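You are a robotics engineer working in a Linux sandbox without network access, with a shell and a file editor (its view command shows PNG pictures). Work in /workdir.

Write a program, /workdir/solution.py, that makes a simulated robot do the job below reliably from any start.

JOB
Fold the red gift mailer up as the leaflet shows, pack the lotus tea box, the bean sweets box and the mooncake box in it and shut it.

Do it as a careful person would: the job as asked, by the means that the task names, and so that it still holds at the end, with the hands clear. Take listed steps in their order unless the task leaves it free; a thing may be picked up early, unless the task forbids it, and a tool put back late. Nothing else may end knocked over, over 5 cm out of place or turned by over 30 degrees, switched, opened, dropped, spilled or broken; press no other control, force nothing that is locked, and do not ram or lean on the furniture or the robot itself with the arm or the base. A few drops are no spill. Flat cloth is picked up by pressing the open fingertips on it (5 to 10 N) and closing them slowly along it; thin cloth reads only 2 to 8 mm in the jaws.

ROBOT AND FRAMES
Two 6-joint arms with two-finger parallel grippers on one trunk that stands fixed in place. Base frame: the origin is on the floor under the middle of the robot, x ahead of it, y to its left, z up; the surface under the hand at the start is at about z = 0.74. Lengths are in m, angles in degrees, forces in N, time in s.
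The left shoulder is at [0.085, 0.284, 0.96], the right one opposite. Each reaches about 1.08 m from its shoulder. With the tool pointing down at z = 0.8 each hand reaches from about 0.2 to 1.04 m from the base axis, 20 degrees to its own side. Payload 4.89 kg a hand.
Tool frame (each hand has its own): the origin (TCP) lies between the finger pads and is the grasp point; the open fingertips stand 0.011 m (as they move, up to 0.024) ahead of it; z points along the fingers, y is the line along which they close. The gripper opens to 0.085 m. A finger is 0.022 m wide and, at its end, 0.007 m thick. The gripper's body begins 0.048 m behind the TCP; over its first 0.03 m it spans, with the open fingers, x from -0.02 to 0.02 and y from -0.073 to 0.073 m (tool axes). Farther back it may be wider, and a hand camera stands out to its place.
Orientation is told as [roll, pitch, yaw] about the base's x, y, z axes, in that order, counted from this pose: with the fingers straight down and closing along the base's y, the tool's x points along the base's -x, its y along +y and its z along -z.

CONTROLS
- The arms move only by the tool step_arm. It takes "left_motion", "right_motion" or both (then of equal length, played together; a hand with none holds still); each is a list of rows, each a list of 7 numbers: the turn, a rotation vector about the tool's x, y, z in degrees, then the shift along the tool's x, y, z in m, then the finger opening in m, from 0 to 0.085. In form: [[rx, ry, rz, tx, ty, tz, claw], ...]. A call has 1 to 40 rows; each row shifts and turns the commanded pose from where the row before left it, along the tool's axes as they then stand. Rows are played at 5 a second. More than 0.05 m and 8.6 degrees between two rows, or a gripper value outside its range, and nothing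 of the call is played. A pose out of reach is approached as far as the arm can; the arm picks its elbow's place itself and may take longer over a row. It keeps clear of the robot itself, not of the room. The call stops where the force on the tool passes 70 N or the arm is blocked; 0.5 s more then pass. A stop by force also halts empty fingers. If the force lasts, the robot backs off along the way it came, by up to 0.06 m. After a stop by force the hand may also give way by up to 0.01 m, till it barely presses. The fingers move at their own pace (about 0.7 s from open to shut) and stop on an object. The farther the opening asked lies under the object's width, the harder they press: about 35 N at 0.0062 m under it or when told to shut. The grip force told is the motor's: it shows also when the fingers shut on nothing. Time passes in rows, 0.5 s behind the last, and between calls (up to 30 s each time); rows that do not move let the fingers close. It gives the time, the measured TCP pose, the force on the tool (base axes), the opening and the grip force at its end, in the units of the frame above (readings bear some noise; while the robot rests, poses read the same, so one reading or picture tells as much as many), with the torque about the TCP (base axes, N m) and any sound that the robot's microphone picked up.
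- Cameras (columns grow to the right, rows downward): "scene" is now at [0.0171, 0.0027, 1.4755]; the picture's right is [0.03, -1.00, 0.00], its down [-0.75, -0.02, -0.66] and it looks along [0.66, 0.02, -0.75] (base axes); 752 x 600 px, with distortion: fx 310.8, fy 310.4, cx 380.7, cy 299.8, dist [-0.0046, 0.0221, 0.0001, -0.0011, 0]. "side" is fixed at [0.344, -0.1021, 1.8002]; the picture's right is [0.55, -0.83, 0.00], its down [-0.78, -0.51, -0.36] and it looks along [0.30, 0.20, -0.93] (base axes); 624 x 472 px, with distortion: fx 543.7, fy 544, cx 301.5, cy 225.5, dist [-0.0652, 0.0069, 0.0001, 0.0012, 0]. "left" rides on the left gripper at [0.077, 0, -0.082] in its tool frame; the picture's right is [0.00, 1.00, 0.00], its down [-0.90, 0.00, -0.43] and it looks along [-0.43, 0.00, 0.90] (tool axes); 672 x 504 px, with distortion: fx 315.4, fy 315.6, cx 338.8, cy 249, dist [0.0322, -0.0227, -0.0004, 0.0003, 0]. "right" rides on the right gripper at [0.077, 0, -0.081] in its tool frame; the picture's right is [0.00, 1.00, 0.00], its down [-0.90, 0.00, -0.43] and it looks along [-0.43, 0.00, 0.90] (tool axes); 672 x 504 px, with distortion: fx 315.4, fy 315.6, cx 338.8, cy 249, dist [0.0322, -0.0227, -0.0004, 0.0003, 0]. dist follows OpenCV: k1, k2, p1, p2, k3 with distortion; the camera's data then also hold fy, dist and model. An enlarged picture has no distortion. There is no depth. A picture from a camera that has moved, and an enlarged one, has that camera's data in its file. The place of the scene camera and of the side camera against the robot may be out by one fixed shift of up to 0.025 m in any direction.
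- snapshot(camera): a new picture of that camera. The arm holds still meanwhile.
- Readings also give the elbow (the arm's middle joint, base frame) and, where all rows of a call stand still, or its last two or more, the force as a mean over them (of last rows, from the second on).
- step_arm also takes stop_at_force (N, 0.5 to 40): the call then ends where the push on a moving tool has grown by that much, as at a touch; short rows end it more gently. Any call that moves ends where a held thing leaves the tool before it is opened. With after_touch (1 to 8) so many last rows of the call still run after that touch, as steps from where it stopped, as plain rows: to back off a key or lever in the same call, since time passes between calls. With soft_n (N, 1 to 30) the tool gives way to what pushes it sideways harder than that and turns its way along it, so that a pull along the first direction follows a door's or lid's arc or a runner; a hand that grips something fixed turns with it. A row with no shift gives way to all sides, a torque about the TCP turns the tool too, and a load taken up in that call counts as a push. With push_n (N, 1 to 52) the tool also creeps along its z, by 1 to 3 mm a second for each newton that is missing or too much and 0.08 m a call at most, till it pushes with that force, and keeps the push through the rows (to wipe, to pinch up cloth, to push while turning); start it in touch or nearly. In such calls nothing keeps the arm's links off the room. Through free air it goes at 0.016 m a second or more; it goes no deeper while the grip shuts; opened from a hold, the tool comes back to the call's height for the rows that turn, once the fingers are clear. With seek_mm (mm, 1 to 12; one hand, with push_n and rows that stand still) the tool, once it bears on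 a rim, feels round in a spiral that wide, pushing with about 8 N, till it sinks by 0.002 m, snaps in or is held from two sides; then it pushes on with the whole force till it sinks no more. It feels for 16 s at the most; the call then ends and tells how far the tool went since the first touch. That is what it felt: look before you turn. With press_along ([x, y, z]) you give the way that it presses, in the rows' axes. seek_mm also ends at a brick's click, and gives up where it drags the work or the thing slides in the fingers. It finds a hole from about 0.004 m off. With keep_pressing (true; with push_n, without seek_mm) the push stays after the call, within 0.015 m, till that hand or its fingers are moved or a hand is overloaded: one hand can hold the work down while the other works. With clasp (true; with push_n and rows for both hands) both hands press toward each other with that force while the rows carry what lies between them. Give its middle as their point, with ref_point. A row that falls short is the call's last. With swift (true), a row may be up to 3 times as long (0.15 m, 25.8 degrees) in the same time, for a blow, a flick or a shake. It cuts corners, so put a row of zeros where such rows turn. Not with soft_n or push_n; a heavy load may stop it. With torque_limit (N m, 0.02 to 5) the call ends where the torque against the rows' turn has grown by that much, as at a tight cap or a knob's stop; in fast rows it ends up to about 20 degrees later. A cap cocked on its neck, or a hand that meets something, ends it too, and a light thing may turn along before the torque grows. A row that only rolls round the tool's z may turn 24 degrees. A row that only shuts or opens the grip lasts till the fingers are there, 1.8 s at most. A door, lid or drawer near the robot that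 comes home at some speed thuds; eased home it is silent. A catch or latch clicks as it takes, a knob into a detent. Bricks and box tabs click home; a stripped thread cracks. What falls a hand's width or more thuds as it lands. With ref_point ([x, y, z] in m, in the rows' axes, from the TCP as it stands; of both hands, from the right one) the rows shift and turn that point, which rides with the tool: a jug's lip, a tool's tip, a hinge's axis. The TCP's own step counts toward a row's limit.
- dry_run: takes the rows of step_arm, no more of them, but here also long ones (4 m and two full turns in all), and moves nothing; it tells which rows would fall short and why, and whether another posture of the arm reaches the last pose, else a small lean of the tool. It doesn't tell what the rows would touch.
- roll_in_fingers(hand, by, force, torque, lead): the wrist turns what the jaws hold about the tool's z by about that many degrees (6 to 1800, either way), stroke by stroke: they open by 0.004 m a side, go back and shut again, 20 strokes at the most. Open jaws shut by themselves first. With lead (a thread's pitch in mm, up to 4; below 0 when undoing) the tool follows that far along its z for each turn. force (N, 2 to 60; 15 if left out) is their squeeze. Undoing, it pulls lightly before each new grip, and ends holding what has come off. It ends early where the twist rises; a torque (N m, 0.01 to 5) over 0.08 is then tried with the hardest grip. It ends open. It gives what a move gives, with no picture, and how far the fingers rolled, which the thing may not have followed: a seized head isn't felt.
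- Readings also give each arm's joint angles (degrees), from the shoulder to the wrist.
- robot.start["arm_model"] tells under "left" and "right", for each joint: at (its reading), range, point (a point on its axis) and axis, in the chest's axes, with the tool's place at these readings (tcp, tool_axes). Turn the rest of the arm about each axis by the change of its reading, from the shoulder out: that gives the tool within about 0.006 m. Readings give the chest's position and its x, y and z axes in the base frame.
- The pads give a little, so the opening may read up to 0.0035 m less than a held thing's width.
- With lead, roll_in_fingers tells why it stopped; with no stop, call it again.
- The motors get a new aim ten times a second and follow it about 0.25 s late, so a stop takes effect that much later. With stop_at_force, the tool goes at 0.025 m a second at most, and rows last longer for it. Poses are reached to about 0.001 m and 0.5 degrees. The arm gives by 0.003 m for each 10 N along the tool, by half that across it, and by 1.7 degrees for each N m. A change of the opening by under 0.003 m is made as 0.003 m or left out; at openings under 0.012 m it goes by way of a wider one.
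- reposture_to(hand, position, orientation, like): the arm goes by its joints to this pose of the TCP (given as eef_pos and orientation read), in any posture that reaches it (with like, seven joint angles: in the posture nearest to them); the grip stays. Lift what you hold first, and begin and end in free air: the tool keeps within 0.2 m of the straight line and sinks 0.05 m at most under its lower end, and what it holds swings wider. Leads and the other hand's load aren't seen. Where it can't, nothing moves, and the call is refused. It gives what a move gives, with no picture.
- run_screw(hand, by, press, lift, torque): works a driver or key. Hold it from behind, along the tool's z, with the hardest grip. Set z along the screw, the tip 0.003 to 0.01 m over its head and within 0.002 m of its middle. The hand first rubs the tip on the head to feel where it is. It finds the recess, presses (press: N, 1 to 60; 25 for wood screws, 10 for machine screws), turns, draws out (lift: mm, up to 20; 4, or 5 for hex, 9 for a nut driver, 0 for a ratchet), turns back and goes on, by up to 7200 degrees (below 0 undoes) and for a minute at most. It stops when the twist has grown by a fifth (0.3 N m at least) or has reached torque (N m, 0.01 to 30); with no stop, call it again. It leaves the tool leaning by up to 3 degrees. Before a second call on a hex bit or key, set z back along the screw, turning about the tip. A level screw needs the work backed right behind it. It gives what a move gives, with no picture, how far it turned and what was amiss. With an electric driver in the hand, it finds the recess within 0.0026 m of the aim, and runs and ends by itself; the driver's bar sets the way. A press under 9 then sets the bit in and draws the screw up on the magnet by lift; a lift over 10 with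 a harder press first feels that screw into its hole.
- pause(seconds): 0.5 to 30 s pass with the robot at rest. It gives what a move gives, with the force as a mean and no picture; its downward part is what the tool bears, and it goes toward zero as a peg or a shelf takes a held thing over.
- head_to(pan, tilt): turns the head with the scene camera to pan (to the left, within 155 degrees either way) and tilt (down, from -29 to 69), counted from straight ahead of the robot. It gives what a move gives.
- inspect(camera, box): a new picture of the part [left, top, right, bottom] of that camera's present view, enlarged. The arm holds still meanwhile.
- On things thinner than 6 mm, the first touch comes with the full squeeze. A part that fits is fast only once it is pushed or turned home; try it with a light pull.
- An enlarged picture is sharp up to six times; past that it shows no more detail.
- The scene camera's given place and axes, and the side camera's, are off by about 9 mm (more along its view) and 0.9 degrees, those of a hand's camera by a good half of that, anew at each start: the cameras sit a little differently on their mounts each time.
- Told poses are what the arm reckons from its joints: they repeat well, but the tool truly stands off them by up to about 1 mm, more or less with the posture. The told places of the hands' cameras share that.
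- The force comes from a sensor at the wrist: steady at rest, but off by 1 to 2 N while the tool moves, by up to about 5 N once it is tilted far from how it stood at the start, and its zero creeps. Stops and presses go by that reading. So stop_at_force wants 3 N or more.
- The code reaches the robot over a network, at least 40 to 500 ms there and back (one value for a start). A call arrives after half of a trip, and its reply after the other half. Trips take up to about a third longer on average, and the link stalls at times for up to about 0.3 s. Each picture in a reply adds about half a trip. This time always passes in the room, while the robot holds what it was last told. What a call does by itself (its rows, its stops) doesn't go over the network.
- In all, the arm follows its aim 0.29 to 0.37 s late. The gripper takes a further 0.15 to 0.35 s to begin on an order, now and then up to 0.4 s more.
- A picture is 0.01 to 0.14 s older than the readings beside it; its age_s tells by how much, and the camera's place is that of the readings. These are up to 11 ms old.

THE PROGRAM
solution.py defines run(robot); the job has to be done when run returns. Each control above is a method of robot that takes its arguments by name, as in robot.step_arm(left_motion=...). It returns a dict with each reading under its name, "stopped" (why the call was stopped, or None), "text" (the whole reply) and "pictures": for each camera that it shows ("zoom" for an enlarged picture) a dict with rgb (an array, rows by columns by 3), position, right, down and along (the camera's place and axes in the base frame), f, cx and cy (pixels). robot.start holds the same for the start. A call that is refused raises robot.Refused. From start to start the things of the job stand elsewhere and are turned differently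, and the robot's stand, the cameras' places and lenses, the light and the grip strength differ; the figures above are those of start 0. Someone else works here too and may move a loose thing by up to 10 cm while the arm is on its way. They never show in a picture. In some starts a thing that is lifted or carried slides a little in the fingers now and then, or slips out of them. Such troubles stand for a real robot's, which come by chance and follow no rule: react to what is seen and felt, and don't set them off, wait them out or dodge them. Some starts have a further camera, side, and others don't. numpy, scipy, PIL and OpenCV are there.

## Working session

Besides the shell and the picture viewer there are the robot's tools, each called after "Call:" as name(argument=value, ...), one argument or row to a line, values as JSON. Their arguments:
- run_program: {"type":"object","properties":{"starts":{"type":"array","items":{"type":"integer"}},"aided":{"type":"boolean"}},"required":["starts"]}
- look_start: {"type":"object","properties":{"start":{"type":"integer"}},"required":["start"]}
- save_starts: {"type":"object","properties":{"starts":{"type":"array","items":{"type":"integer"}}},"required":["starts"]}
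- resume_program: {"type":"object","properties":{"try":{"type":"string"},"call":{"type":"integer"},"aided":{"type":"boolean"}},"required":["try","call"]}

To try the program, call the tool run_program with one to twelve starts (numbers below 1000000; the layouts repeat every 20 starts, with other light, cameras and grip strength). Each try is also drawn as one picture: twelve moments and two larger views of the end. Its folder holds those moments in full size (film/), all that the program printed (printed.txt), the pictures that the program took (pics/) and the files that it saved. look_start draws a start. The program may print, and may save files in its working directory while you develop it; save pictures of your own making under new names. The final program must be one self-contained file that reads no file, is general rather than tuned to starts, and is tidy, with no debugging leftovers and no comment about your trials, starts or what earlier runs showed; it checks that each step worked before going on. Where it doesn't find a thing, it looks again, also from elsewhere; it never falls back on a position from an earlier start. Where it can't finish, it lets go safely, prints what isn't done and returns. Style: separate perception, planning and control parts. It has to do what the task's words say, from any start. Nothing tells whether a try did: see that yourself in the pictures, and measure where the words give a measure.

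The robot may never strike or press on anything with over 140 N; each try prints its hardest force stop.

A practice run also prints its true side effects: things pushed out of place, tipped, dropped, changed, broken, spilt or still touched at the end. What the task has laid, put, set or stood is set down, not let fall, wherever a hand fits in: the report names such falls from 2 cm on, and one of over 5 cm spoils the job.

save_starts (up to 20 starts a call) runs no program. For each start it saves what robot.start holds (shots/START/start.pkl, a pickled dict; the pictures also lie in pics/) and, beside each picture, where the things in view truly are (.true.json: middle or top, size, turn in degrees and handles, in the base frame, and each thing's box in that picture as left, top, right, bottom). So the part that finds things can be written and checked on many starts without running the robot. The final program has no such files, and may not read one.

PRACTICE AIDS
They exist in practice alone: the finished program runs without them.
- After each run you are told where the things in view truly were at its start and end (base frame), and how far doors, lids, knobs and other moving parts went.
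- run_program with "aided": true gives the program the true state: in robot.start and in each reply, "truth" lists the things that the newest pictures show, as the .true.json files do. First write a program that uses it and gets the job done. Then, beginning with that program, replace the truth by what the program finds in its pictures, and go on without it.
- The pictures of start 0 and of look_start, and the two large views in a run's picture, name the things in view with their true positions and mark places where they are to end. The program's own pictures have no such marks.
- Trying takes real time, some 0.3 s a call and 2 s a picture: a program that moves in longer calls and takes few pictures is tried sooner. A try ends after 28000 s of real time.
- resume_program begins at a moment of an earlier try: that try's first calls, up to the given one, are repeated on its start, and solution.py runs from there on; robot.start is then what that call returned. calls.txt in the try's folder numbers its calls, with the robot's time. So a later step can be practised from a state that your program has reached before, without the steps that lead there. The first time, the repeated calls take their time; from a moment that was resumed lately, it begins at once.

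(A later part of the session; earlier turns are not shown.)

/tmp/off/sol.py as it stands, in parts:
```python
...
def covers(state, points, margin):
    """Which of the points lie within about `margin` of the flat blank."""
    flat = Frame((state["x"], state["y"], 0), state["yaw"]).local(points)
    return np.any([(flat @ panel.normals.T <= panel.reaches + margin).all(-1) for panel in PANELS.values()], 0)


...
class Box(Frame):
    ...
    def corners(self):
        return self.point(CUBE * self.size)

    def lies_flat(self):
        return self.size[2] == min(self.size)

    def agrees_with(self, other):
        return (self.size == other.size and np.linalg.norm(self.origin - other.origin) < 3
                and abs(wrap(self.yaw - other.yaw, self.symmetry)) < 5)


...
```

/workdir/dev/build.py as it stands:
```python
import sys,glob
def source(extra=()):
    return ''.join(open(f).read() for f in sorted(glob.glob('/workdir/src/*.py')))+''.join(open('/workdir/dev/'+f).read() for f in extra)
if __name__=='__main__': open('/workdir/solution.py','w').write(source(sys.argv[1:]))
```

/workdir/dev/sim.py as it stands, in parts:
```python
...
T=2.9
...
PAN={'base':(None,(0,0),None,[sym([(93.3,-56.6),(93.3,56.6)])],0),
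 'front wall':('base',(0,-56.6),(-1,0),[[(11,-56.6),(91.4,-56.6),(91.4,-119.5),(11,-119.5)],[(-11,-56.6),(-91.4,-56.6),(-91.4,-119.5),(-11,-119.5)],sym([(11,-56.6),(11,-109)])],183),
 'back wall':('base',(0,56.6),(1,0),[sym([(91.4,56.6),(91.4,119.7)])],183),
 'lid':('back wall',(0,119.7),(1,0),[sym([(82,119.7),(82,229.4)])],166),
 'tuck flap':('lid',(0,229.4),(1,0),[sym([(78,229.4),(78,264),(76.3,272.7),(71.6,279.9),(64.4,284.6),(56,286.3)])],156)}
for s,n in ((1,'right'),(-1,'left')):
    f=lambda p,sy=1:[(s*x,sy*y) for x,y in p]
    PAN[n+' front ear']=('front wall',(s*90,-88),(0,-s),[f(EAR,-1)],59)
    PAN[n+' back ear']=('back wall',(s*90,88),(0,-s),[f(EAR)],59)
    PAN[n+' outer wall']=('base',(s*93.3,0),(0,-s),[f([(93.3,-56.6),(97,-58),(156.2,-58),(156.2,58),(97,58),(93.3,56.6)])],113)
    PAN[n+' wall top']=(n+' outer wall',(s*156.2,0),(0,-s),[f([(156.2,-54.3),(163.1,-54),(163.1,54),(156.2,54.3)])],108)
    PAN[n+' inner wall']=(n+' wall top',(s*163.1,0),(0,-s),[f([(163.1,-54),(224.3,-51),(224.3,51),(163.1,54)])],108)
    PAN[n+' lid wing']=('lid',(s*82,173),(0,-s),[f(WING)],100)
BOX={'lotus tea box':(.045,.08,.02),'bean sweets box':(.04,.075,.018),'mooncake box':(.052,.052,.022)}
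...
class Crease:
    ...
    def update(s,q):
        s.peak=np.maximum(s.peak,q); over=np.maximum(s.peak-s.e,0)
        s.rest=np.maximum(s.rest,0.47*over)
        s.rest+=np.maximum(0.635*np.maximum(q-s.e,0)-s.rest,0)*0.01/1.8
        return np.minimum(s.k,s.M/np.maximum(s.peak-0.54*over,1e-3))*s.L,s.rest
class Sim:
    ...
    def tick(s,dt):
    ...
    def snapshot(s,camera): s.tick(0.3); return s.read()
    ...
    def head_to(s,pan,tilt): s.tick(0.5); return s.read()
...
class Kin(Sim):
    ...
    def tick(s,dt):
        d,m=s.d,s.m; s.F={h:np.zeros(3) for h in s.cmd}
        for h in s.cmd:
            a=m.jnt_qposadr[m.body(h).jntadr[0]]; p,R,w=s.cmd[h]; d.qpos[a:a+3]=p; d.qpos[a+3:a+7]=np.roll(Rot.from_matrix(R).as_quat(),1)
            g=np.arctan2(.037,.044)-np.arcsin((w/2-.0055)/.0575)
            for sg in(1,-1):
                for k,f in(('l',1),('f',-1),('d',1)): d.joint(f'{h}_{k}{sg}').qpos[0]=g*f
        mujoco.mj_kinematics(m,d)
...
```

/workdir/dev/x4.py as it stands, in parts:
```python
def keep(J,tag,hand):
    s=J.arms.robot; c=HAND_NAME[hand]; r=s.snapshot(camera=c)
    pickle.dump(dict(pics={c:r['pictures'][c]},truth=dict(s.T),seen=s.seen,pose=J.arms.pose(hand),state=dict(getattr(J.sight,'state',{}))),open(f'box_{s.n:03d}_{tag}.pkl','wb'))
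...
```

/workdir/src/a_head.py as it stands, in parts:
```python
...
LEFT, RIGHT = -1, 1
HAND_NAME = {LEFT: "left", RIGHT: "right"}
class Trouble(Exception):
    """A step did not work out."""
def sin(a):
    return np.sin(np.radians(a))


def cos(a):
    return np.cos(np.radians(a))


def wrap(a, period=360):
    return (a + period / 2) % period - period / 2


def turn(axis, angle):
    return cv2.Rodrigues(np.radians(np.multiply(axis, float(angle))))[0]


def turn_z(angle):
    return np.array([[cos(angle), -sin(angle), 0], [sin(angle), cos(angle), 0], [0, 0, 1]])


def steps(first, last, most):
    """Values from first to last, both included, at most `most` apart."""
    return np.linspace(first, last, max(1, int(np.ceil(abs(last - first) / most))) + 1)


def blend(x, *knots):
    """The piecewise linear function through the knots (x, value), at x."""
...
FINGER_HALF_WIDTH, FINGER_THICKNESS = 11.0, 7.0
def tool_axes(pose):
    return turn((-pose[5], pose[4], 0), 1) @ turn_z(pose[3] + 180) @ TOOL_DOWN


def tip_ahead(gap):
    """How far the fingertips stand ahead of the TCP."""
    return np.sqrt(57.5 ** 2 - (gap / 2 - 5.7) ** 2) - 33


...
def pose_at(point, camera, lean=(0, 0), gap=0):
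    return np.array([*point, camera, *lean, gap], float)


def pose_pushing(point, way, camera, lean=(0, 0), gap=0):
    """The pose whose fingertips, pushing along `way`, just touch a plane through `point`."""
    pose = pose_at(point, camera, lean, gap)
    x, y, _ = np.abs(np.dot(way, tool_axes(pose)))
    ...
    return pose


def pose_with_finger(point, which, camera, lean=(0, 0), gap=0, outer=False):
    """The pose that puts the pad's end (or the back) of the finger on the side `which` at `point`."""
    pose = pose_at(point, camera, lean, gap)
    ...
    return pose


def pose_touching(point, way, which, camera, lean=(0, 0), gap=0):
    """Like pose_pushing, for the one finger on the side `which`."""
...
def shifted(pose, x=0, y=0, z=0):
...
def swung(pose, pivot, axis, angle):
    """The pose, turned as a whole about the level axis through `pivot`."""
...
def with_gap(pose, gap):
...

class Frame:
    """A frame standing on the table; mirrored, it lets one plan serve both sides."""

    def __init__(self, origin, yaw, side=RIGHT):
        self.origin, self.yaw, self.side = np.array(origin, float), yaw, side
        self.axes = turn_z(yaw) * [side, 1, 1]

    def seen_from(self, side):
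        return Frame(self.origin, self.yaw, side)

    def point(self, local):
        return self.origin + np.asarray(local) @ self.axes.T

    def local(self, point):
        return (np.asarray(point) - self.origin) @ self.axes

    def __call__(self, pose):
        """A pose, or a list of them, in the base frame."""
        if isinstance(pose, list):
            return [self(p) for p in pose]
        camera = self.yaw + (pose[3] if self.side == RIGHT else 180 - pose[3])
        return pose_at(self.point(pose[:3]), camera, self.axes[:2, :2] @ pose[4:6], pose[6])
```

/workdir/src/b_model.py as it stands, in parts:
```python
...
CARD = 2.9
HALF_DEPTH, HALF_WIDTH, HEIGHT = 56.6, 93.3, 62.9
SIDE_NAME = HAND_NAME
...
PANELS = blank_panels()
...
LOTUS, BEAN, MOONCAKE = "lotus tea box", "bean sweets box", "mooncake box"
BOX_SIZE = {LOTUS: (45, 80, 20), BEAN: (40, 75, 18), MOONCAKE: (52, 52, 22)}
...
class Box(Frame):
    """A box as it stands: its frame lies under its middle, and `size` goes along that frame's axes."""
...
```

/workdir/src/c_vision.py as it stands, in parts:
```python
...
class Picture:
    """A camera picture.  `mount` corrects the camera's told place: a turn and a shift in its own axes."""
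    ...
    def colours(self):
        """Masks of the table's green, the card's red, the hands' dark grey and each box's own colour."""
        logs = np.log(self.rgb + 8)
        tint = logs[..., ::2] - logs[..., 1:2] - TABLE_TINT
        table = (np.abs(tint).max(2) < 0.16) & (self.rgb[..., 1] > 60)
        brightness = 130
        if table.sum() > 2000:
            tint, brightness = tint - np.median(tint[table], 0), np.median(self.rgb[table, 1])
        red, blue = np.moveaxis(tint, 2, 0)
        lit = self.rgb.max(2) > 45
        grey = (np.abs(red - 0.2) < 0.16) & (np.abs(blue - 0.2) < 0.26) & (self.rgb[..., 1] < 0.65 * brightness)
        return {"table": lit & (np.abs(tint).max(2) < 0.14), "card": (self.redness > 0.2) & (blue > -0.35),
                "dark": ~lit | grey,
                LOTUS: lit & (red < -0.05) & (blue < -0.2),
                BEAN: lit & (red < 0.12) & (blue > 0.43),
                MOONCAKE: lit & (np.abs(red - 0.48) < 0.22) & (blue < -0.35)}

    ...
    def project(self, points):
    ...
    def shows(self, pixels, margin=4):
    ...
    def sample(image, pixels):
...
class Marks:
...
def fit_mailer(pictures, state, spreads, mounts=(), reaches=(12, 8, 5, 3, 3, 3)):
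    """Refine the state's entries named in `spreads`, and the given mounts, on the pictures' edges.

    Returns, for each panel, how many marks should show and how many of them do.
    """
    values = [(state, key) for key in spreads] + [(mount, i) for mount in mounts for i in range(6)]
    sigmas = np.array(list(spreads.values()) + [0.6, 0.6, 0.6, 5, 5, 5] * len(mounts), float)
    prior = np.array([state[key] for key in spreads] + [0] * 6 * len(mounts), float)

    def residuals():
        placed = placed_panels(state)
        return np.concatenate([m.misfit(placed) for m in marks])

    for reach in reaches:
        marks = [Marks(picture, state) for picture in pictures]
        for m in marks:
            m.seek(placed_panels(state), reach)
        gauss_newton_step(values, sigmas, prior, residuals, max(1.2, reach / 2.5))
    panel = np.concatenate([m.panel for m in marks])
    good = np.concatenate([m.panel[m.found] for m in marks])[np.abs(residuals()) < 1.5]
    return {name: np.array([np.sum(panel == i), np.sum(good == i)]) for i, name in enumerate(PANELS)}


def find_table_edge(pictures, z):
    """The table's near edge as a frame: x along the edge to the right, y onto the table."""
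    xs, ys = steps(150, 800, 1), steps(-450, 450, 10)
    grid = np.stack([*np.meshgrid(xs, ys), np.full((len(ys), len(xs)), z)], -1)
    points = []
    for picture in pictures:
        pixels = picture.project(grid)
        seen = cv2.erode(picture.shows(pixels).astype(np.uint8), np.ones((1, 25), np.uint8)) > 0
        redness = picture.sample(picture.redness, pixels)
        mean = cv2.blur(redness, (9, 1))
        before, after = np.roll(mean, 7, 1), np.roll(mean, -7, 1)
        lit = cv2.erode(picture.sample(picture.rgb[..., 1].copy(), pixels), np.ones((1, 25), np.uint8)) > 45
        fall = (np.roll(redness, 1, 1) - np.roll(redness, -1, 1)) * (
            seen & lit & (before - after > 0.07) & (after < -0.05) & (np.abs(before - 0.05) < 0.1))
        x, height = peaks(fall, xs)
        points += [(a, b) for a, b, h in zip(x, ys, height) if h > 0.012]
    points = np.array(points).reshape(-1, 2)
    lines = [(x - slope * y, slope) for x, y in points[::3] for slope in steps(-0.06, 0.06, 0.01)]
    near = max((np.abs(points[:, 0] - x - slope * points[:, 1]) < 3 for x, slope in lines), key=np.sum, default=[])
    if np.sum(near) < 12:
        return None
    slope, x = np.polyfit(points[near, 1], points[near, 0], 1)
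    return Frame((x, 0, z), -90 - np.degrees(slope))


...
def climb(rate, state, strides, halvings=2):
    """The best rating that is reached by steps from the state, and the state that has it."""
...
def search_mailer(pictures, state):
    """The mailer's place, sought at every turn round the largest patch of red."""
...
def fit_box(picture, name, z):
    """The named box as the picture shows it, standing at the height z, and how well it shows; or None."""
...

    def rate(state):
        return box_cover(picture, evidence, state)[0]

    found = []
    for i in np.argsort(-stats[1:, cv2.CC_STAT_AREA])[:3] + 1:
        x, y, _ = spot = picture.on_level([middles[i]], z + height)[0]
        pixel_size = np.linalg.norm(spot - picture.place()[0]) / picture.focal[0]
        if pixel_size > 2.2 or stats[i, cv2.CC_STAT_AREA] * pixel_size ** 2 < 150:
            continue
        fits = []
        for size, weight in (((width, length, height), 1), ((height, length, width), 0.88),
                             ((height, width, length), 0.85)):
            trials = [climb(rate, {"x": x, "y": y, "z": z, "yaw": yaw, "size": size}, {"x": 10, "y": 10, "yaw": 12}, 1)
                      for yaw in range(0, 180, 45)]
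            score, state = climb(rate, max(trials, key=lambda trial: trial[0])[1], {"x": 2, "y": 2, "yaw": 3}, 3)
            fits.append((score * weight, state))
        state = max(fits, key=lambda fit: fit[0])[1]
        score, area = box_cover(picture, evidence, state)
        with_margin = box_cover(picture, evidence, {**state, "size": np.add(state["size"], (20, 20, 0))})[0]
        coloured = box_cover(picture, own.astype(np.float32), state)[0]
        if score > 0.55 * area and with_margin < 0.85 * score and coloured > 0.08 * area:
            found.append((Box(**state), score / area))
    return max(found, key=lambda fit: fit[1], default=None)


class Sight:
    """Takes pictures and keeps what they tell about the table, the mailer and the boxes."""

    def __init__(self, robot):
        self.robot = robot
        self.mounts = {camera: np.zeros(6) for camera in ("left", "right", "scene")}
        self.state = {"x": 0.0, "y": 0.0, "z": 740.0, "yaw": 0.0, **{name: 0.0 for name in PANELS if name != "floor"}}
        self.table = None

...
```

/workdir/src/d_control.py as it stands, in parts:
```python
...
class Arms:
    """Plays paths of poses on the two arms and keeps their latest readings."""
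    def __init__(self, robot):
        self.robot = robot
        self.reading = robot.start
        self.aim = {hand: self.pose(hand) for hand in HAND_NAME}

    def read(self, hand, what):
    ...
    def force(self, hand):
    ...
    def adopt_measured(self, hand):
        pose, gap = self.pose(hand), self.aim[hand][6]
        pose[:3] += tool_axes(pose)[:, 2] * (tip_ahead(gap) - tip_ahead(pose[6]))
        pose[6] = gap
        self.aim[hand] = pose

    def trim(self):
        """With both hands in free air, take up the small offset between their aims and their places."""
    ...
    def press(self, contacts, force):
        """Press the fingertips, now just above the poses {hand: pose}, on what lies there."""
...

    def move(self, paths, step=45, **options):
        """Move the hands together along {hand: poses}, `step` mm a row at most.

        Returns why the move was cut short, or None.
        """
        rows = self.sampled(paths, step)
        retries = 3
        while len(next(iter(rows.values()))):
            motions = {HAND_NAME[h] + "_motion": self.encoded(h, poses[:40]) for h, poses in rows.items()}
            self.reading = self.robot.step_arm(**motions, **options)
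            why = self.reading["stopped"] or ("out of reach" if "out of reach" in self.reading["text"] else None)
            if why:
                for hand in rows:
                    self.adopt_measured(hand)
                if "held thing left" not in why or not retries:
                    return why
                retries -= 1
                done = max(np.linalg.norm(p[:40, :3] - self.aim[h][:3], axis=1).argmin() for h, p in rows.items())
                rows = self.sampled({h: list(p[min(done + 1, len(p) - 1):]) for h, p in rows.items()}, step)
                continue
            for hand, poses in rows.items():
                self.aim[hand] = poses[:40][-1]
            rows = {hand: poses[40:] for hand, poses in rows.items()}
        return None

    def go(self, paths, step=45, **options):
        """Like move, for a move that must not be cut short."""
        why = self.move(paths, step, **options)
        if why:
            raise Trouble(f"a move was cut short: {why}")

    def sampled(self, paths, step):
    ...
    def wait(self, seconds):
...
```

View /tmp/s.png

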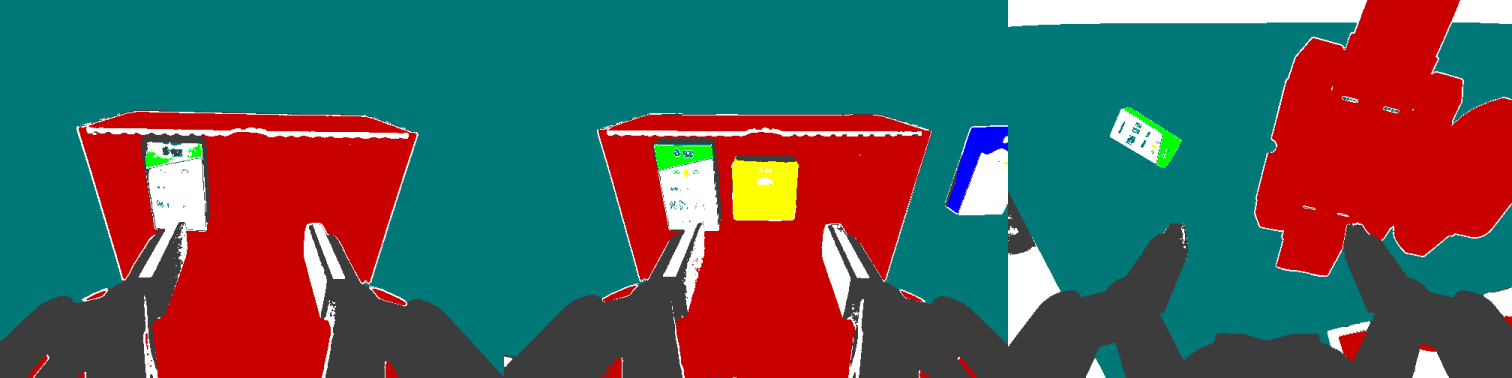

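```bash
cd /workdir; cat > src/d_plan.py <<'E'


# ------------------------------------------------------------------ planning
#
# Poses at the mailer are planned in its own frame and for its right side.  Card springs
# back by about a third, so each crease is folded well past the angle that it is to keep.

DOWN = np.array([0.0, 0.0, -1.0])
STAND_BY = pose_at((170, -60, 170), -90, (25, 0), 85)
OVER_FLOOR = pose_at((0, -10, 100), -90, gap=85)
DRAG_PIVOT = (0, 10, 0)
OVERHANG = 42                # of the front wall over the table's edge, where a finger gets under it
OUTER_FACE = 72              # of the packed boxes, which leaves the lid's wings room beside them
FIST = 12                    # half the thickness of the shut fingers, at a box's height
REACH_CENTRE = {LEFT: np.array([85, 420]), RIGHT: np.array([85, -420])}


def pressing(x, y, camera, lean, gap=0):
    return pose_pushing((x, y, CARD), DOWN, camera, lean, gap)


def edge_place(table, x=0):
    """Where the mailer's front wall stands out over the table's edge."""
    return Frame(table.point((x, HALF_DEPTH + HEIGHT - OVERHANG, 0)), table.yaw)


def work_place(table):
    """Where both hands get at the mailer from all sides."""
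    return Frame(table.point((0, max(80, 578 - table.origin[0]), 0)), table.yaw)


def next_place(mailer, table, goal):
    """The goal or, while the blank has far to turn, a place on the way that keeps it near the edge."""
    def far_end(yaw):
        return max((panel.outline @ turn_z(yaw - table.yaw)[1]).max() for panel in PANELS.values())

    error = wrap(goal.yaw - mailer.yaw)
    if abs(error) < 40:
        return goal
    yaw = mailer.yaw + np.clip(error, -55, 55)
    x, y, _ = table.local(mailer.origin)
    depth = 430 - max(far_end(yaw), far_end(mailer.yaw))
    return Frame(table.point((0, depth, 0)), mailer.yaw if y > depth + 70 or abs(x) > 60 else yaw)


def drag_stroke(mailer, table, goal):
    """The paths of the two fingertips that drag the card to the goal, allowing for their slip."""
    first = table.yaw + np.clip(wrap(mailer.yaw - table.yaw), -35, 35)
    error = wrap(goal.yaw - mailer.yaw)
    if abs(wrap(mailer.yaw - table.yaw)) > 35:
        first = table.yaw - 0.6 * error
    start, end = mailer.point(DRAG_PIVOT), goal.point(DRAG_PIVOT)
    frames = [Frame(start + 1.12 * (end - start) * u, first + 1.2 * error * u) for u in steps(0, 1, 0.125)]
    return {hand: [f.seen_from(hand)(pressing(110, 0, -90, (15, 0))) for f in frames] for hand in HAND_NAME}


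def in_the_way(points, state, table, margin=0):
    """Which boxes standing at the points the blank or the folding hands would run into."""
    middle = table.point((0, 200, 0))
    way = table.point((0, 150, 0))[:2] - (state["x"], state["y"])
    swept = [covers({**state, "x": state["x"] + u * way[0], "y": state["y"] + u * way[1]}, points, 50 + margin)
             for u in steps(0, 1, 0.2)]
    return np.any(swept, 0) | (np.linalg.norm((points - middle)[..., :2], axis=-1) < 360 + margin)


def parking_spots(box, others, state, table):
    """Places out of the way on the box's side of the table, the nearest first."""
    side = np.sign(table.local(box.origin)[0])
    spots = table.point([(side * x, y, 0) for x in steps(380, 580, 20) for y in steps(100, 400, 20)])
    free = ~in_the_way(spots, state, table, 30) & (spots[:, 0] < 820)
    for other in others:
        free &= np.linalg.norm(spots - other.origin, axis=1) > 125
    return sorted(spots[free], key=lambda spot: np.linalg.norm(spot - box.origin))


def reaching(hand, point, camera, gap):
    """A pose from above, leaning about the fingers' closing line as far as the arm's reach asks."""
    out = point[:2] - REACH_CENTRE[hand]
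    side = np.array([cos(camera), sin(camera)])
    share = side @ out / np.linalg.norm(out)
    lean = np.clip((np.linalg.norm(out) + 0.2 * (point[2] - 740) - 855) / 4.3 / max(abs(share), 0.5), 0, 25)
    return pose_at(point, camera, -np.sign(share) * lean * side, gap)


def grasp(hand, box, height):
    """The pose that holds a box by its long sides, with the fingertips `height` above its underside."""
    camera = box.yaw + 90 + box.symmetry * round((90 + 15 * hand - box.yaw) / box.symmetry)
    return reaching(hand, box.point((0, 0, height)), camera, box.size[0] - 3.3)


def regrasped(pose, spot, camera):
    """The pose that stands the box held in `pose` on another spot, with the camera turned to `camera`."""
    return pose_at(spot, camera, turn_z(camera - pose[3])[:2, :2] @ pose[4:6], pose[6])


def levering(z):
    """On the overhanging front wall: pressed down, it lifts the lid's end off the table."""
    return pose_pushing((-30, -106, z), DOWN, 180, (-15, 0))


def under_lid(angle, x=54, r=203):
    way = np.array([0, -sin(angle), cos(angle)])
    point = np.array([x, HALF_DEPTH + r * cos(angle), CARD / 2 + r * sin(angle)])
    return pose_pushing(point, way, 190, blend(angle, (30, (68, 14)), (100, (50, 0))))


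def under_front_wall(angle, r=50):
    way = np.array([0, sin(angle), cos(angle)])
    point = np.array([-24, -HALF_DEPTH - r * cos(angle), CARD / 2 + r * sin(angle)]) - way * CARD / 2
    lean = blend(angle, (20, (-12, -35)), (90, (-25, -12)))
    return pose_with_finger(point, (0, -1, 0), 180, lean, blend(angle, (20, 60), (70, 34)))


def behind_ear(end, wall, angle, r=38):
    """`end` is -1 for the front ear and 1 for the back one, and `wall` the angle of its wall."""
    way = np.array([-sin(angle), -end * cos(angle), 0])
    crease = np.array([90, end * (HALF_DEPTH + 22 * cos(wall)), 16])
    point = crease + [r * cos(angle), -end * r * sin(angle), 0] - way * CARD / 2
    return pose_pushing(point, way, -90, blend(angle, (-5, (48, 0)), (45, (40, -22 * (end > 0)))))


def on_ears(leans):
    """A fingertip on each ear's upper edge, with the front and the back wall leaning out by `leans`."""
    y = HALF_DEPTH + 56.6 * sin(leans) - 32 * cos(leans)
    z = CARD / 2 + 56.6 * cos(leans) + 32 * sin(leans)
    return pose_at((92, (y[1] - y[0]) / 2, z.mean()), 0, (0, 0), y.sum() - 2 * FINGER_THICKNESS)


def pinching_far_side(tilt=0):
    """Holding the other side's ears or wall, with the mailer tilted up about that side's foot."""
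    return swung(pose_at((-90, 7, 16), -90, (0, -22)), np.array([-HALF_WIDTH, 0, 0]), (0, -1, 0), tilt)


def under_side(angle):
    r = blend(angle, (0, 119), (20, 112), (90, 106))
    way = np.array([-sin(angle), 0, cos(angle)])
    point = np.array([HALF_WIDTH + r * cos(angle), 0, CARD / 2 + r * sin(angle)]) - way * CARD / 2
    return pose_pushing(point, way, -90, (blend(angle, (20, 56), (90, 35)), 0), blend(angle, (40, 0), (90, 60)))


def over_side(angle, r=41):
    """The inner finger rolls the inner wall over the ears, while the outer one comes down outside."""
    way = np.array([-sin(angle), 0, cos(angle)])
    point = np.array([HALF_WIDTH - 5 + r * cos(angle), 0, HEIGHT + 3 + r * sin(angle)]) - way * CARD / 2
    pose = pose_with_finger(point, (-1, 0, 0), -90, (blend(angle, (90, 35), (180, 8), (215, 0)), 0), 60)
    across = tool_axes(pose)[:, 1]
    return shifted(pose, *across * np.sign(across[0]) * blend(angle, (150, 7), (190, 0)))


def squeezing_side():
    """Jaws that close on the double wall and press it down, till its tabs click into the floor."""
    return [pose_at((min(HALF_WIDTH + 1.5 - gap / 2, 89.85), 0, z), -90, gap=gap)
            for gap, z in ((45, 28), (32, 25), (20, 25), (12, 24), (8, 22), (8, 19), (4, 17))]


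def behind_wing(angle, r=31):
    """One fingertip sweeps the wing round, while the other goes behind the lid to back it."""
    crease = np.array([82, HALF_DEPTH + 3, 102])
    way = np.array([-sin(angle), -cos(angle), 0])
    give = blend(angle, (-10, 0), (20, 16), (55, 16), (95, 6), (125, 0))     # of the lid, pulled forward
    point = crease + [r * cos(angle), -r * sin(angle) - give, 0] - way * CARD / 2
    front = pose_touching(point, way, (0, -1, 0), 0, (55, 0))[1]
    gap = blend(angle, (30, 0), (70, 1)) * (crease[1] + CARD / 2 + blend(angle, (110, 8), (140, 0)) - front)
    return pose_touching(point, way, (0, -1, 0), 0, (55, 0), max(gap, 0))


def holding_tuck(angle, gap=0, back=0):
    crease = np.array([0, HALF_DEPTH + 4, CARD / 2 + 172.8])
    pose = pose_at(crease + (22 + back * sin(25), 0, 30 + back * cos(25)), 0, (25, 0), gap)
    return swung(pose, crease, (1, 0, 0), angle)


LID_HINGE = np.array([0, HALF_DEPTH + 2, CARD / 2 + 63.1])
BACKSTOP = pose_pushing((0, LID_HINGE[1] - 2.5, 45), (0, -1, 0), 135, (-40, 28))


def on_tuck(lid, tuck, r=30):
    """The front fingertip on the tuck flap, which it keeps bent in while it brings the lid down."""
    way = -turn((1, 0, 0), lid + tuck)[:, 1]
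    point = LID_HINGE + turn((1, 0, 0), lid) @ (0, 0, 109.7) + turn((1, 0, 0), lid + tuck) @ (0, CARD / 2, r)
    give = blend(tuck, (60, 0), (100, 3))                                    # of the arms and the back wall
    return pose_touching(point + (0, give, 0), way, (0, -1, 0), 0, (0, -blend(lid, (15, 0), (69, 22))), 46)


def on_lid(lid, gap):
    """The rear fingertip on the lid."""
    point = LID_HINGE + turn((1, 0, 0), lid) @ (0, CARD / 2, 66)
    lean = (0, -blend(lid, (72, 18), (78, 5)))
    return pose_touching(point, -turn((1, 0, 0), lid)[:, 1], (0, 1, 0), 0, lean, gap)
E
git mv 2>/dev/null; mv src/d_control.py src/e_control.py
python3 - <<'E'
p='/workdir/src/a_head.py'; s=open(p).read()
s=s.replace('''class Frame:
''','''def opened(pose, gap):
    """The pose after the fingers alone have moved, whose tips draw back as they open."""
    return with_gap(shifted(pose, *tool_axes(pose)[:, 2] * (tip_ahead(gap) - tip_ahead(pose[6]))), gap)


class Frame:
''',1); open(p,'w').write(s)
p='/workdir/src/e_control.py'; s=open(p).read()
s=s.replace('''        pose, gap = self.pose(hand), self.aim[hand][6]
        pose[:3] += tool_axes(pose)[:, 2] * (tip_ahead(gap) - tip_ahead(pose[6]))
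        pose[6] = gap
        self.aim[hand] = pose
''','''        self.aim[hand] = opened(self.pose(hand), self.aim[hand][6])
''')
s=s.replace('''        self.reading = robot.start
''','''        self.reading = robot.start
        self.clicks = 0
''')
s=s.replace('''    def move(self, paths, step=45, **options):
        """Move the hands together along {hand: poses}, `step` mm a row at most.

        Returns why the move was cut short, or None.
        """
        rows = self.sampled(paths, step)
        retries = 3
''','''    def grip(self, hand, gap):
        """Move the fingers alone."""
        self.go({hand: [opened(self.aim[hand], gap)] * 3})

    def holds(self, hand, width):
        return abs(self.pose(hand)[6] - width) < 2.2 and self.read(hand, "grip_force") > 1.5

    def move(self, paths, step=45, carrying=False, **options):
        """Move the hands together along {hand: poses}, `step` mm a row at most.

        Card that leaves the fingers ends a call too, which matters only when `carrying`.
        Returns why the move was cut short, or None.
        """
        rows = self.sampled(paths, step)
        retries = 0 if carrying else 3
''')
s=s.replace('''            why = self.reading["stopped"] or''','''            self.clicks += self.reading["text"].count("click")
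            why = self.reading["stopped"] or''')
open(p,'w').write(s)

p='/workdir/src/c_vision.py'; s=open(p).read()
s=s.replace('LOTUS: lit & (red < -0.05) & (blue < -0.2),','LOTUS: (self.rgb[..., 1] > 35) & (red < 0.02) & (blue < -0.18),').replace('** 2 < 150','** 2 < 90').replace('coloured > 0.08 * area','coloured > 0.05 * area')
a=s.index('class Sight:')
s=s[:a]+'''def bare(picture, spot, radius):
    """Whether the picture shows nothing but the table round the spot."""
    pixels = picture.project(spot + [(r * cos(a), r * sin(a), 0) for r in steps(0, radius, 15) for a in range(0, 360, 15)])
    return picture.shows(pixels).all() and picture.sample(picture.colours["table"].astype(np.float32), pixels[None]).mean() > 0.97


class Sight:
    """Takes pictures and keeps what they tell about the table, the mailer and the boxes."""

    def __init__(self, robot):
        self.robot = robot
        self.mounts = {camera: np.zeros(6) for camera in ("left", "right", "scene")}
        self.state = {"x": 0.0, "y": 0.0, "z": 740.0, "yaw": 0.0, **{name: 0.0 for name in PANELS if name != "floor"}}
        self.fixed = set()       # creases that are locked in place
        self.table = None
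        self.boxes = {}

    def picture(self, camera):
        return Picture(camera, self.robot.snapshot(camera=camera)["pictures"][camera], self.mounts[camera])

    def hand_pictures(self):
        return [self.picture(camera) for camera in HAND_NAME.values()]

    def mailer(self):
        return Frame([self.state[key] for key in "xyz"], self.state["yaw"])

    def angle(self, panel):
        return self.state[panel]

    def expect_at(self, place):
        self.state.update(x=place.origin[0], y=place.origin[1], yaw=place.yaw)

    def lock(self, angles):
        self.state.update(angles)
        self.fixed.update(angles)

    def glance(self):
        """Find the blank and the table's edge roughly, with the head's camera."""
        scene = [self.picture("scene")]
        self.state = search_mailer(scene, self.state)
        self.table = find_table_edge(scene, self.state["z"])
        return self.table is not None

    def calibrate(self, pictures):
        """Fit the hand cameras' mounts together with the flat blank's place, then find the table's edge."""
        self.state = climb(partial(overlap, pictures), self.state, {"x": 12, "y": 12, "yaw": 3})[1]
        support = fit_mailer(pictures, self.state, {"x": 20, "y": 20, "yaw": 5, "z": 1},
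                             [self.mounts[camera] for camera in HAND_NAME.values()], (14, 12, 8, 5, 3, 3, 3))
        table = find_table_edge([p for p in pictures if self.table.local(p.place()[0])[1] > 30], self.state["z"])
        self.table = table or self.table
        return support > 0.6 and table is not None

    def look(self, expected):
        """Follow the mailer with both hand cameras; `expected` holds the angles of newly folded creases."""
        pictures = self.hand_pictures()
        rate = partial(overlap, pictures)
        loose = [name for name in PANELS if name not in self.fixed and (self.state.get(name) or name in expected)]
        state = {**self.state, **expected}
        for _ in range(2):
            state = climb(rate, state, {"x": 12, "y": 12, "yaw": 4})[1]
            for name, angle in expected.items():
                best = max(({**state, name: other} for other in steps(0, 100, 10)), key=rate)
                if rate(best) > rate(state) + 60:
                    state = best
            state = climb(rate, state, {"x": 3, "y": 3, "yaw": 1, **dict.fromkeys(expected, 6)}, 1)[1]
            self.support = fit_mailer(pictures, state, {"x": 5, "y": 5, "yaw": 2, **dict.fromkeys(loose, 6)})
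            if self.support > 0.45:
                self.state = state
                return True
            state = search_mailer(pictures, state)
        return False

    def inside(self, box):
        x, y, _ = np.abs(self.mailer().local(box.origin))
        return x < HALF_WIDTH - 15 and y < HALF_DEPTH - 8 and self.angle("front wall") > 45

    def find_box(self, name, pictures):
        """The named box as the pictures show it best, or None."""
        fits = []
        for picture in pictures:
            fit = fit_box(picture, name, self.state["z"])
            if fit and self.inside(fit[0]):
                fit = fit_box(picture, name, self.state["z"] + CARD)
            if fit and self.table.local(fit[0].origin)[1] > 0:
                fits.append(fit)
        self.boxes[name] = max(fits, key=lambda fit: fit[1])[0] if fits else None
        return self.boxes[name]
'''
s=s.replace('''    Returns, for each panel, how many marks should show and how many of them do.
''','''    Returns the share of the marks that show where they should.
''')
a=s.index('    panel = np.concatenate([m.panel for m in marks])'); b=s.index('def find_table_edge')
s=s[:a]+'''    return np.sum(np.abs(residuals()) < 1.5) / max(sum(len(m.panel) for m in marks), 100)


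'''+s[b:]
open(p,'w').write(s)
E
cat > src/f_job.py <<'E'


# ----------------------------------------------------------------------- job

class Job:
    """The steps of the job.  Each begins and ends with the hands standing by, and tells whether it worked."""

    def __init__(self, robot):
        self.robot, self.arms, self.sight = robot, Arms(robot), Sight(robot)
        self.overview = []       # pictures of the whole table
        self.load = None         # the hand that holds a box, and the pose in which it took it
        self.to_do = [
            ("find the mailer", self.survey),
            ("move the boxes out of the way", self.clear_space),
            ("fold up the back wall", self.raise_back_wall),
            ("fold up the front wall", self.raise_front_wall),
            ("fold in the right ears", partial(self.fold_ears, RIGHT)),
            ("fold in the left ears", partial(self.fold_ears, LEFT)),
            ("roll the right wall over its ears", partial(self.roll_side, RIGHT)),
            ("roll the left wall over its ears", partial(self.roll_side, LEFT)),
            (f"pack the {LOTUS}", partial(self.pack_at_side, LOTUS, RIGHT)),
            (f"pack the {BEAN}", partial(self.pack_at_side, BEAN, LEFT)),
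            (f"pack the {MOONCAKE}", partial(self.pack_between, MOONCAKE)),
            ("fold in the left wing", partial(self.fold_wing, LEFT)),
            ("fold in the right wing", partial(self.fold_wing, RIGHT)),
            ("fold in the tuck flap", self.crease_tuck),
            ("shut the lid", self.shut_lid)]

    def work(self):
        while self.to_do:
            for _ in range(4):
                try:
                    if self.to_do[0][1]():
                        break
                except Trouble as trouble:
                    print(f"Could not {self.to_do[0][0]}: {trouble}")
                    self.let_go()
                    if self.overview:
                        self.look()
            else:
                return
            self.to_do.pop(0)

    def let_go(self):
        """Put back what is held, and draw both hands back and up."""
        arms = self.arms
        if self.load:
            hand, pose = self.load
            high = shifted(pose, z=100)
            arms.move({hand: [shifted(arms.aim[hand], z=max(high[2] - arms.aim[hand][2], 0)), high]})
            self.set_down(hand, pose)
        for hand in HAND_NAME:
            loose = opened(arms.aim[hand], min(arms.aim[hand][6] + 12, 85))
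            back = shifted(loose, *tool_axes(loose)[:, 2] * -45)
            rise = self.sight.state["z"] + 170 - back[2]
            if rise > -45:
                arms.move({hand: [loose] * 3 + [back, shifted(back, z=max(rise, 0))]}, step=25)

    # -- looking

    def both_to(self, frame, pose):
        self.arms.go({hand: frame.seen_from(hand)(pose) for hand in HAND_NAME})

    def stand_by(self, higher=0):
        frame = Frame(self.sight.mailer().origin, self.sight.table.yaw)
        self.both_to(frame, shifted(STAND_BY, x=higher / 2, z=higher))
        self.arms.trim()

    def look(self, expected=None):
        for higher in (0, 90):
            self.stand_by(higher)
            if self.sight.look(expected or {}):
                return
        raise Trouble("the mailer cannot be made out")

    def survey(self):
        sight = self.sight
        for pan, tilt in ((0, 58), (20, 45), (-20, 45)):
            if sight.glance():
                break
            self.robot.head_to(pan=pan, tilt=tilt)
        else:
            raise Trouble("the table's edge is not in sight")
        x, y, _ = sight.table.local(sight.mailer().point((0, 40, 0)))
        frame, pictures = Frame(sight.table.point((x, 0, 0)), sight.table.yaw), []
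        for pose in (pose_at((170, max(y - 30, 160), 200), -90, (25, 0), 85),
                     pose_at((150, np.clip(y, 110, 150), 170), 0, (8, 0), 85)):
            self.both_to(frame, pose)
            pictures += sight.hand_pictures()
        self.arms.trim()
        if not sight.calibrate(pictures):
            return False
        self.overview = pictures + self.look_round(380, 110)
        return True

    def look_round(self, x, y):
        self.both_to(self.sight.table, pose_at((x, y, 260), -90, gap=85))
        return self.sight.hand_pictures()

    def look_inside(self, hand, *names):
        """The named boxes as they lie in the mailer; None for one that does not."""
        self.arms.go({hand: self.sight.mailer()(OVER_FLOOR)})
        pictures = [self.sight.picture(HAND_NAME[hand])]
        boxes = [self.sight.find_box(name, pictures) for name in names]
        return [box if box and self.sight.inside(box) else None for box in boxes]

    def search_box(self, name):
        for x, y in ((380, 110), (210, 110), (450, 250), (230, 260)):
            box = self.sight.find_box(name, self.look_round(x, y))
            if box:
                return box
        self.stand_by()
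        box, = self.look_inside(RIGHT, name)
        if not box:
            raise Trouble(f"the {name} is not in sight")
        return box

    # -- boxes

    def hand_for(self, box):
        return RIGHT if self.sight.table.local(box.origin)[0] > 0 else LEFT

    def pick(self, name, height=5):
        """Take hold of a box once two looks agree on it.  Returns the hand, or None if the box lies packed."""
        arms, sight = self.arms, self.sight
        before = None
        for _ in range(10):
            box = sight.boxes.get(name) or self.search_box(name)
            if sight.inside(box):
                return None
            hand = self.hand_for(box)
            pose = grasp(hand, box, height)
            ready = opened(pose, min(box.size[0] + 30, 85))
            if not (before and box.agrees_with(before)):
                self.travel(hand, with_gap(shifted(pose, z=70), 85))
                before = box
                if not sight.find_box(name, [sight.picture(HAND_NAME[hand])]):
                    arms.go({hand: shifted(arms.aim[hand], z=110)})
                continue
            before = None
            if not box.lies_flat():
                self.lay_flat(hand, box)
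                continue
            arms.go({hand: [shifted(ready, z=45), shifted(ready, z=28)]})
            if not arms.move({hand: ready}, step=5, stop_at_force=7):
                arms.grip(hand, box.size[0] + 6)
                arms.grip(hand, pose[6])
                if arms.holds(hand, box.size[0]):
                    self.load = hand, pose
                    return hand
            arms.grip(hand, ready[6])
            arms.go({hand: shifted(arms.aim[hand], z=70)})
        raise Trouble(f"the {name} cannot be grasped")

    def travel(self, hand, pose):
        """Go to a pose over the table, coming down on it from above if the way is long."""
        now = self.arms.aim[hand]
        if np.linalg.norm((pose - now)[:2]) < 70:
            return self.arms.go({hand: pose})
        level = self.sight.state["z"] + 120
        self.arms.go({hand: [shifted(p, z=max(level - p[2], 0)) for p in (now, pose)] + [pose]})

    def lay_flat(self, hand, box):
        """Tip over a box that stands on an edge, toward the robot."""
        way = box.axes[:, 0] * -np.sign(box.axes[0, 0])
        touch = with_gap(grasp(hand, box, box.size[2] - 6), 0)
        start, end = (shifted(touch, *way * by) for by in (-box.size[0] / 2 - 20, 0.5 * box.size[2]))
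        self.arms.go({hand: [shifted(start, z=45), start]})
        self.arms.go({hand: [end, shifted(end, z=60)]}, step=10)

    def carry(self, name, hand, path):
        """Carry the held box along the path; False if it gets lost on the way."""
        why = self.arms.move({hand: path}, step=30, carrying=True)
        if self.arms.holds(hand, BOX_SIZE[name][0]):
            if why:
                raise Trouble(f"a move was cut short: {why}")
            return True
        print(f"The {name} slipped out of the fingers.")
        self.load = self.sight.boxes[name] = None
        self.arms.go({hand: opened(shifted(self.arms.aim[hand], z=60), 85)})
        return False

    def lower(self, hand, pose):
        """Feel down to the pose; returns how far above it the hand was stopped."""
        self.arms.move({hand: shifted(pose, z=8)}, step=5, carrying=True, stop_at_force=5)
        if self.arms.aim[hand][2] < pose[2] + 9:
            self.arms.move({hand: pose}, step=2, carrying=True, stop_at_force=5)
        return self.arms.aim[hand][2] - pose[2]

    def release(self, hand):
        self.arms.grip(hand, self.arms.aim[hand][6] + 10)
        self.load = None
        self.arms.go({hand: [shifted(self.arms.aim[hand], z=rise) for rise in (20, 75)]})

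    def set_down(self, hand, pose):
        self.lower(hand, shifted(pose, z=-0.5))
        self.release(hand)

    def clear_space(self):
        sight = self.sight
        for name in BOX_SIZE:
            if name not in sight.boxes:
                sight.find_box(name, self.overview)
        for name in BOX_SIZE:
            for _ in range(4):
                box = sight.boxes[name] or self.search_box(name)
                if not in_the_way(box.origin, sight.state, sight.table):
                    break
                self.park(name)
            else:
                return False
        self.look_round(300, 110)
        self.look()
        return True

    def park(self, name):
        sight = self.sight
        hand = self.pick(name)
        others = [box for key, box in sight.boxes.items() if box and key != name]
        spots = parking_spots(sight.boxes[name], others, sight.state, sight.table)
        spot = next((spot for spot in spots if any(bare(picture, spot, 60) for picture in self.overview)), None)
        if spot is None:
            raise Trouble(f"there is no free place for the {name}")
        pose = self.load[1]
        place = regrasped(pose, spot + (0, 0, 5), 180)
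        if self.carry(name, hand, [shifted(pose, z=40), shifted(place, z=40), shifted(place, z=15)]):
            self.set_down(hand, place)
            self.arms.go({hand: opened(self.arms.aim[hand], 85)})
            sight.find_box(name, [sight.picture(HAND_NAME[hand])])

    def put_in(self, name, x, height, above_floor=0):
        """Bring a box into the mailer at x, gripped `height` above its underside."""
        arms, sight = self.arms, self.sight
        for _ in range(4):
            hand = self.pick(name, height)
            if hand is None:
                return
            pose, f = self.load[1], sight.mailer()
            place = regrasped(pose, f.point((x, 2, CARD + height + above_floor)), f.yaw - 90)
            beside = regrasped(pose, f.point((240 * hand, -20, 100)), f.yaw - 90)
            arms.go({-hand: f.seen_from(-hand)(STAND_BY)})
            if not self.carry(name, hand, [shifted(pose, z=45), beside, shifted(place, z=beside[2] - place[2])]):
                continue
            for aside in (0, 3, -3):
                short = self.lower(hand, shifted(place, *f.axes[:, 0] * aside))
                if short < 6 or not arms.holds(hand, BOX_SIZE[name][0]):
                    break
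                arms.go({hand: shifted(arms.aim[hand], z=8)}, step=8)
            if short > 28:
                raise Trouble(f"the {name} does not go in")
            self.release(hand)
            if self.look_inside(hand, name)[0]:
                return self.look()
            self.look()

    def pack_at_side(self, name, side):
        """Set a box down near the middle, where the hand has room, and push it to its side."""
        arms, width = self.arms, BOX_SIZE[name][0]
        self.put_in(name, side * (44.5 - width / 2), 5)
        fist = FIST
        for _ in range(3):
            box, = self.look_inside(side, name)
            if not box:
                break
            f = self.sight.mailer().seen_from(side)
            x, y, _ = f.local(box.origin)
            reach = f.local(box.corners())[:, 0].max()
            if reach > OUTER_FACE - 2.5:
                break
            start = pose_at((x - width / 2 - FIST - 3.5, y, CARD + 5), -90)
            end = pose_at((OUTER_FACE - width - fist, y, CARD + 5), -90)
            arms.go({side: f([shifted(start, z=70), shifted(start, z=28)])})
            if self.lower(side, f(start)) < 5:
                arms.go({side: f(end)}, step=6)
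                fist -= 2
            arms.go({side: [shifted(arms.aim[side], *f.axes @ (-3, 0, rise)) for rise in (0, 60)]})
        self.look()
        return box is not None

    def pack_between(self, name):
        """Lower the last box into the slot between the others, as far as the fingers go."""
        self.stand_by()
        right, left = self.look_inside(LEFT, LOTUS, BEAN)
        f = self.sight.mailer()
        if not (right and left):
            return False
        slot = f.local(right.corners())[:, 0].min(), f.local(left.corners())[:, 0].max()
        self.stand_by()
        self.put_in(name, np.clip(np.mean(slot), -20, 20), 11, above_floor=10.5)
        packed = all(self.look_inside(LEFT, *BOX_SIZE))
        self.look()
        return packed

    # -- folding

    def drag_to(self, goal, within):
        """Drag the card with two fingertips till it lies at the goal, `within` so much along its y."""
        arms, sight = self.arms, self.sight
        for _ in range(12):
            x, y, _ = goal.local(sight.mailer().origin)
            if abs(x) < 15 and abs(y) < within and abs(wrap(sight.mailer().yaw - goal.yaw)) < 2.5:
                return
            place = next_place(sight.mailer(), sight.table, goal)
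            paths = drag_stroke(sight.mailer(), sight.table, place)
            arms.go({hand: [shifted(path[0], z=z) for z in (100, 25, 3)] for hand, path in paths.items()})
            arms.press({hand: path[0] for hand, path in paths.items()}, 11)
            arms.go({hand: [shifted(pose, z=arms.aim[hand][2] - path[0][2]) for pose in path[1:]]
                     for hand, path in paths.items()}, step=15)
            arms.go({hand: [shifted(arms.aim[hand], z=z) for z in (15, 100)] for hand in paths})
            sight.expect_at(place)
            self.look()
        raise Trouble("the card does not follow the fingers")

    def raise_back_wall(self):
        self.drag_to(edge_place(self.sight.table, BW_X), 3)
        arms, f = self.arms, self.sight.mailer()
        hold, aside = pressing(-30, 12, 180, (-15, -15)), pressing(-150, -26, 180, (-28, 0), 34)
        arms.go({LEFT: f([levering(120), levering(12)]),
                 RIGHT: f([shifted(under_lid(10, 110), z=120), under_lid(10, 110)])})
        arms.go({LEFT: f(levering(-6))}, step=6)
        arms.go({RIGHT: f(under_lid(10))}, step=20)
        arms.go({LEFT: f([levering(z) for z in (-2, 2, 25)] + [shifted(hold, z=z) for z in (30, 12, 3)])})
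        arms.press({LEFT: f(hold)}, 18)
        arms.go({RIGHT: f([under_lid(a) for a in (*steps(10, 80, 9), *steps(80, 36, 11))])})
        arms.go({LEFT: f([shifted(hold, z=20), shifted(aside, z=20), shifted(aside, z=3)])})
        arms.press({LEFT: f(aside)}, 18)
        arms.go({RIGHT: f([under_lid(a) for a in steps(36, 146, 9)])})
        arms.wait(4)
        arms.go({RIGHT: f([under_lid(a) for a in steps(146, 70, 10)] + [under_lid(70, 190)])})
        arms.go({LEFT: f(shifted(aside, z=40))})
        self.look({"back wall": 72})
        return self.sight.angle("back wall") > 60

    def raise_front_wall(self):
        self.drag_to(edge_place(self.sight.table), 4)
        arms, f = self.arms, self.sight.mailer()
        hold, start, end = pressing(28, 12, -90, (35, 0)), under_front_wall(-22, 56), under_front_wall(70)
        arms.go({LEFT: f([shifted(start, y=-42, z=120), shifted(start, y=-42, z=40), shifted(start, y=-14), start]),
                 RIGHT: f([shifted(hold, x=60, y=-20, z=150), shifted(hold, z=30), shifted(hold, z=3)])})
        arms.press({RIGHT: f(hold)}, 18)
        for first, last in ((-22, 20), (20, 60), (60, 140)):
            arms.go({LEFT: f([under_front_wall(a, blend(a, (-22, 56), (60, 50))) for a in steps(first, last, 8)])})
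        arms.wait(4)
        arms.go({LEFT: f([under_front_wall(a) for a in steps(140, 70, 10)] + [shifted(end, z=60)])})
        arms.go({LEFT: f(shifted(end, x=-60, z=90)), RIGHT: f([shifted(hold, z=30), shifted(hold, x=40, z=100)])})
        self.look({"front wall": 76})
        return self.sight.angle("front wall") > 60

    def fold_ears(self, side):
        arms, sight = self.arms, self.sight
        self.drag_to(work_place(sight.table), 15)
        f, hold = sight.mailer().seen_from(side), pressing(-25, 0, 180, (-28, -3))
        ears = {end: f"{SIDE_NAME[side]} {wall} ear" for end, wall in ((-1, "front"), (1, "back"))}
        arms.go({-side: f([shifted(hold, x=-40, y=-20, z=110), shifted(hold, z=30), shifted(hold, z=3)]),
                 side: f(pose_at((190, -100, 130), -90, (45, 0)))})
        arms.press({-side: f(hold)}, 18)
        for end, ear in ears.items():
            if sight.angle(ear) > 68:
                continue
            push = partial(behind_ear, end, sight.angle(PANELS[ear].parent))
            arms.go({side: f([shifted(push(-28), x=60, z=70), push(-28)])})
            arms.go({side: f([push(a) for a in steps(-28, 146, 12)])})
            arms.wait(3)
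            arms.go({side: f([push(a) for a in steps(146, 62, 17)]
                             + [shifted(push(62), x=25, y=end * 8, z=25), shifted(push(62), x=80, z=80)])})
        arms.go({-side: f([shifted(hold, z=30), shifted(hold, x=-40, y=-20, z=110)])})
        self.look(dict.fromkeys(ears.values(), 83))
        return all(sight.angle(ear) > 68 for ear in ears.values())

    def stand_walls_upright(self, side):
        """Press both ears of one side down, which rights the front and the back wall."""
        arms, f = self.arms, self.sight.mailer().seen_from(side)
        leans = np.array([90 - self.sight.angle(wall) for wall in ("front wall", "back wall")])
        arms.go({side: f([shifted(on_ears(leans), x=20, z=70), shifted(on_ears(leans), z=8)])})
        arms.press({side: f(on_ears(leans))}, 10)
        depth = f(on_ears(leans))[2] - arms.aim[side][2]
        for share in (0.8, 0.6, 0.4, 0.25, 0.1):
            arms.go({side: f(shifted(on_ears(leans * share), z=-depth))}, step=5)

    def roll_side(self, side):
        arms, sight = self.arms, self.sight
        f, pinch, start = sight.mailer().seen_from(side), pinching_far_side(), under_side(8)
        ready, clicks = with_gap(pinch, 30), arms.clicks
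        if not sight.fixed:
            self.stand_walls_upright(side)
        arms.go({-side: f([shifted(ready, y=-40, z=110), shifted(ready, y=-24, z=60), ready])})
        arms.go({-side: f(pinch)})
        arms.go({side: [shifted(arms.aim[side], z=25),
                        *f([shifted(start, x=34, z=90), shifted(start, x=34, z=20), shifted(start, x=32)])]})
        arms.go({-side: f([pinching_far_side(3), pinching_far_side(6)])}, step=8)
        arms.go({side: f(start)}, step=15)
        arms.go({side: f([under_side(a) for a in (14, 20, 26, 32)]),
                 -side: f([pinching_far_side(tilt) for tilt in (4, 2, 0, 0)])})
        for first, last in ((32, 60), (60, 90)):
            arms.go({side: f([under_side(a) for a in steps(first, last, 6)])})
        for first, last in ((105, 120), (120, 150), (150, 180), (180, 200), (200, 220)):
            arms.go({side: f([over_side(a) for a in steps(first, last, 10)])})
            if abs(arms.force(side)[2]) > 25:
                raise Trouble("the inner wall is caught")
        for pose in squeezing_side():
            arms.go({side: f(pose)}, step=10)
        free = pose_at((86, 0, 22), -90, gap=30)
        arms.go({side: f([free, free, shifted(free, z=60), shifted(free, x=30, y=-30, z=110)]),
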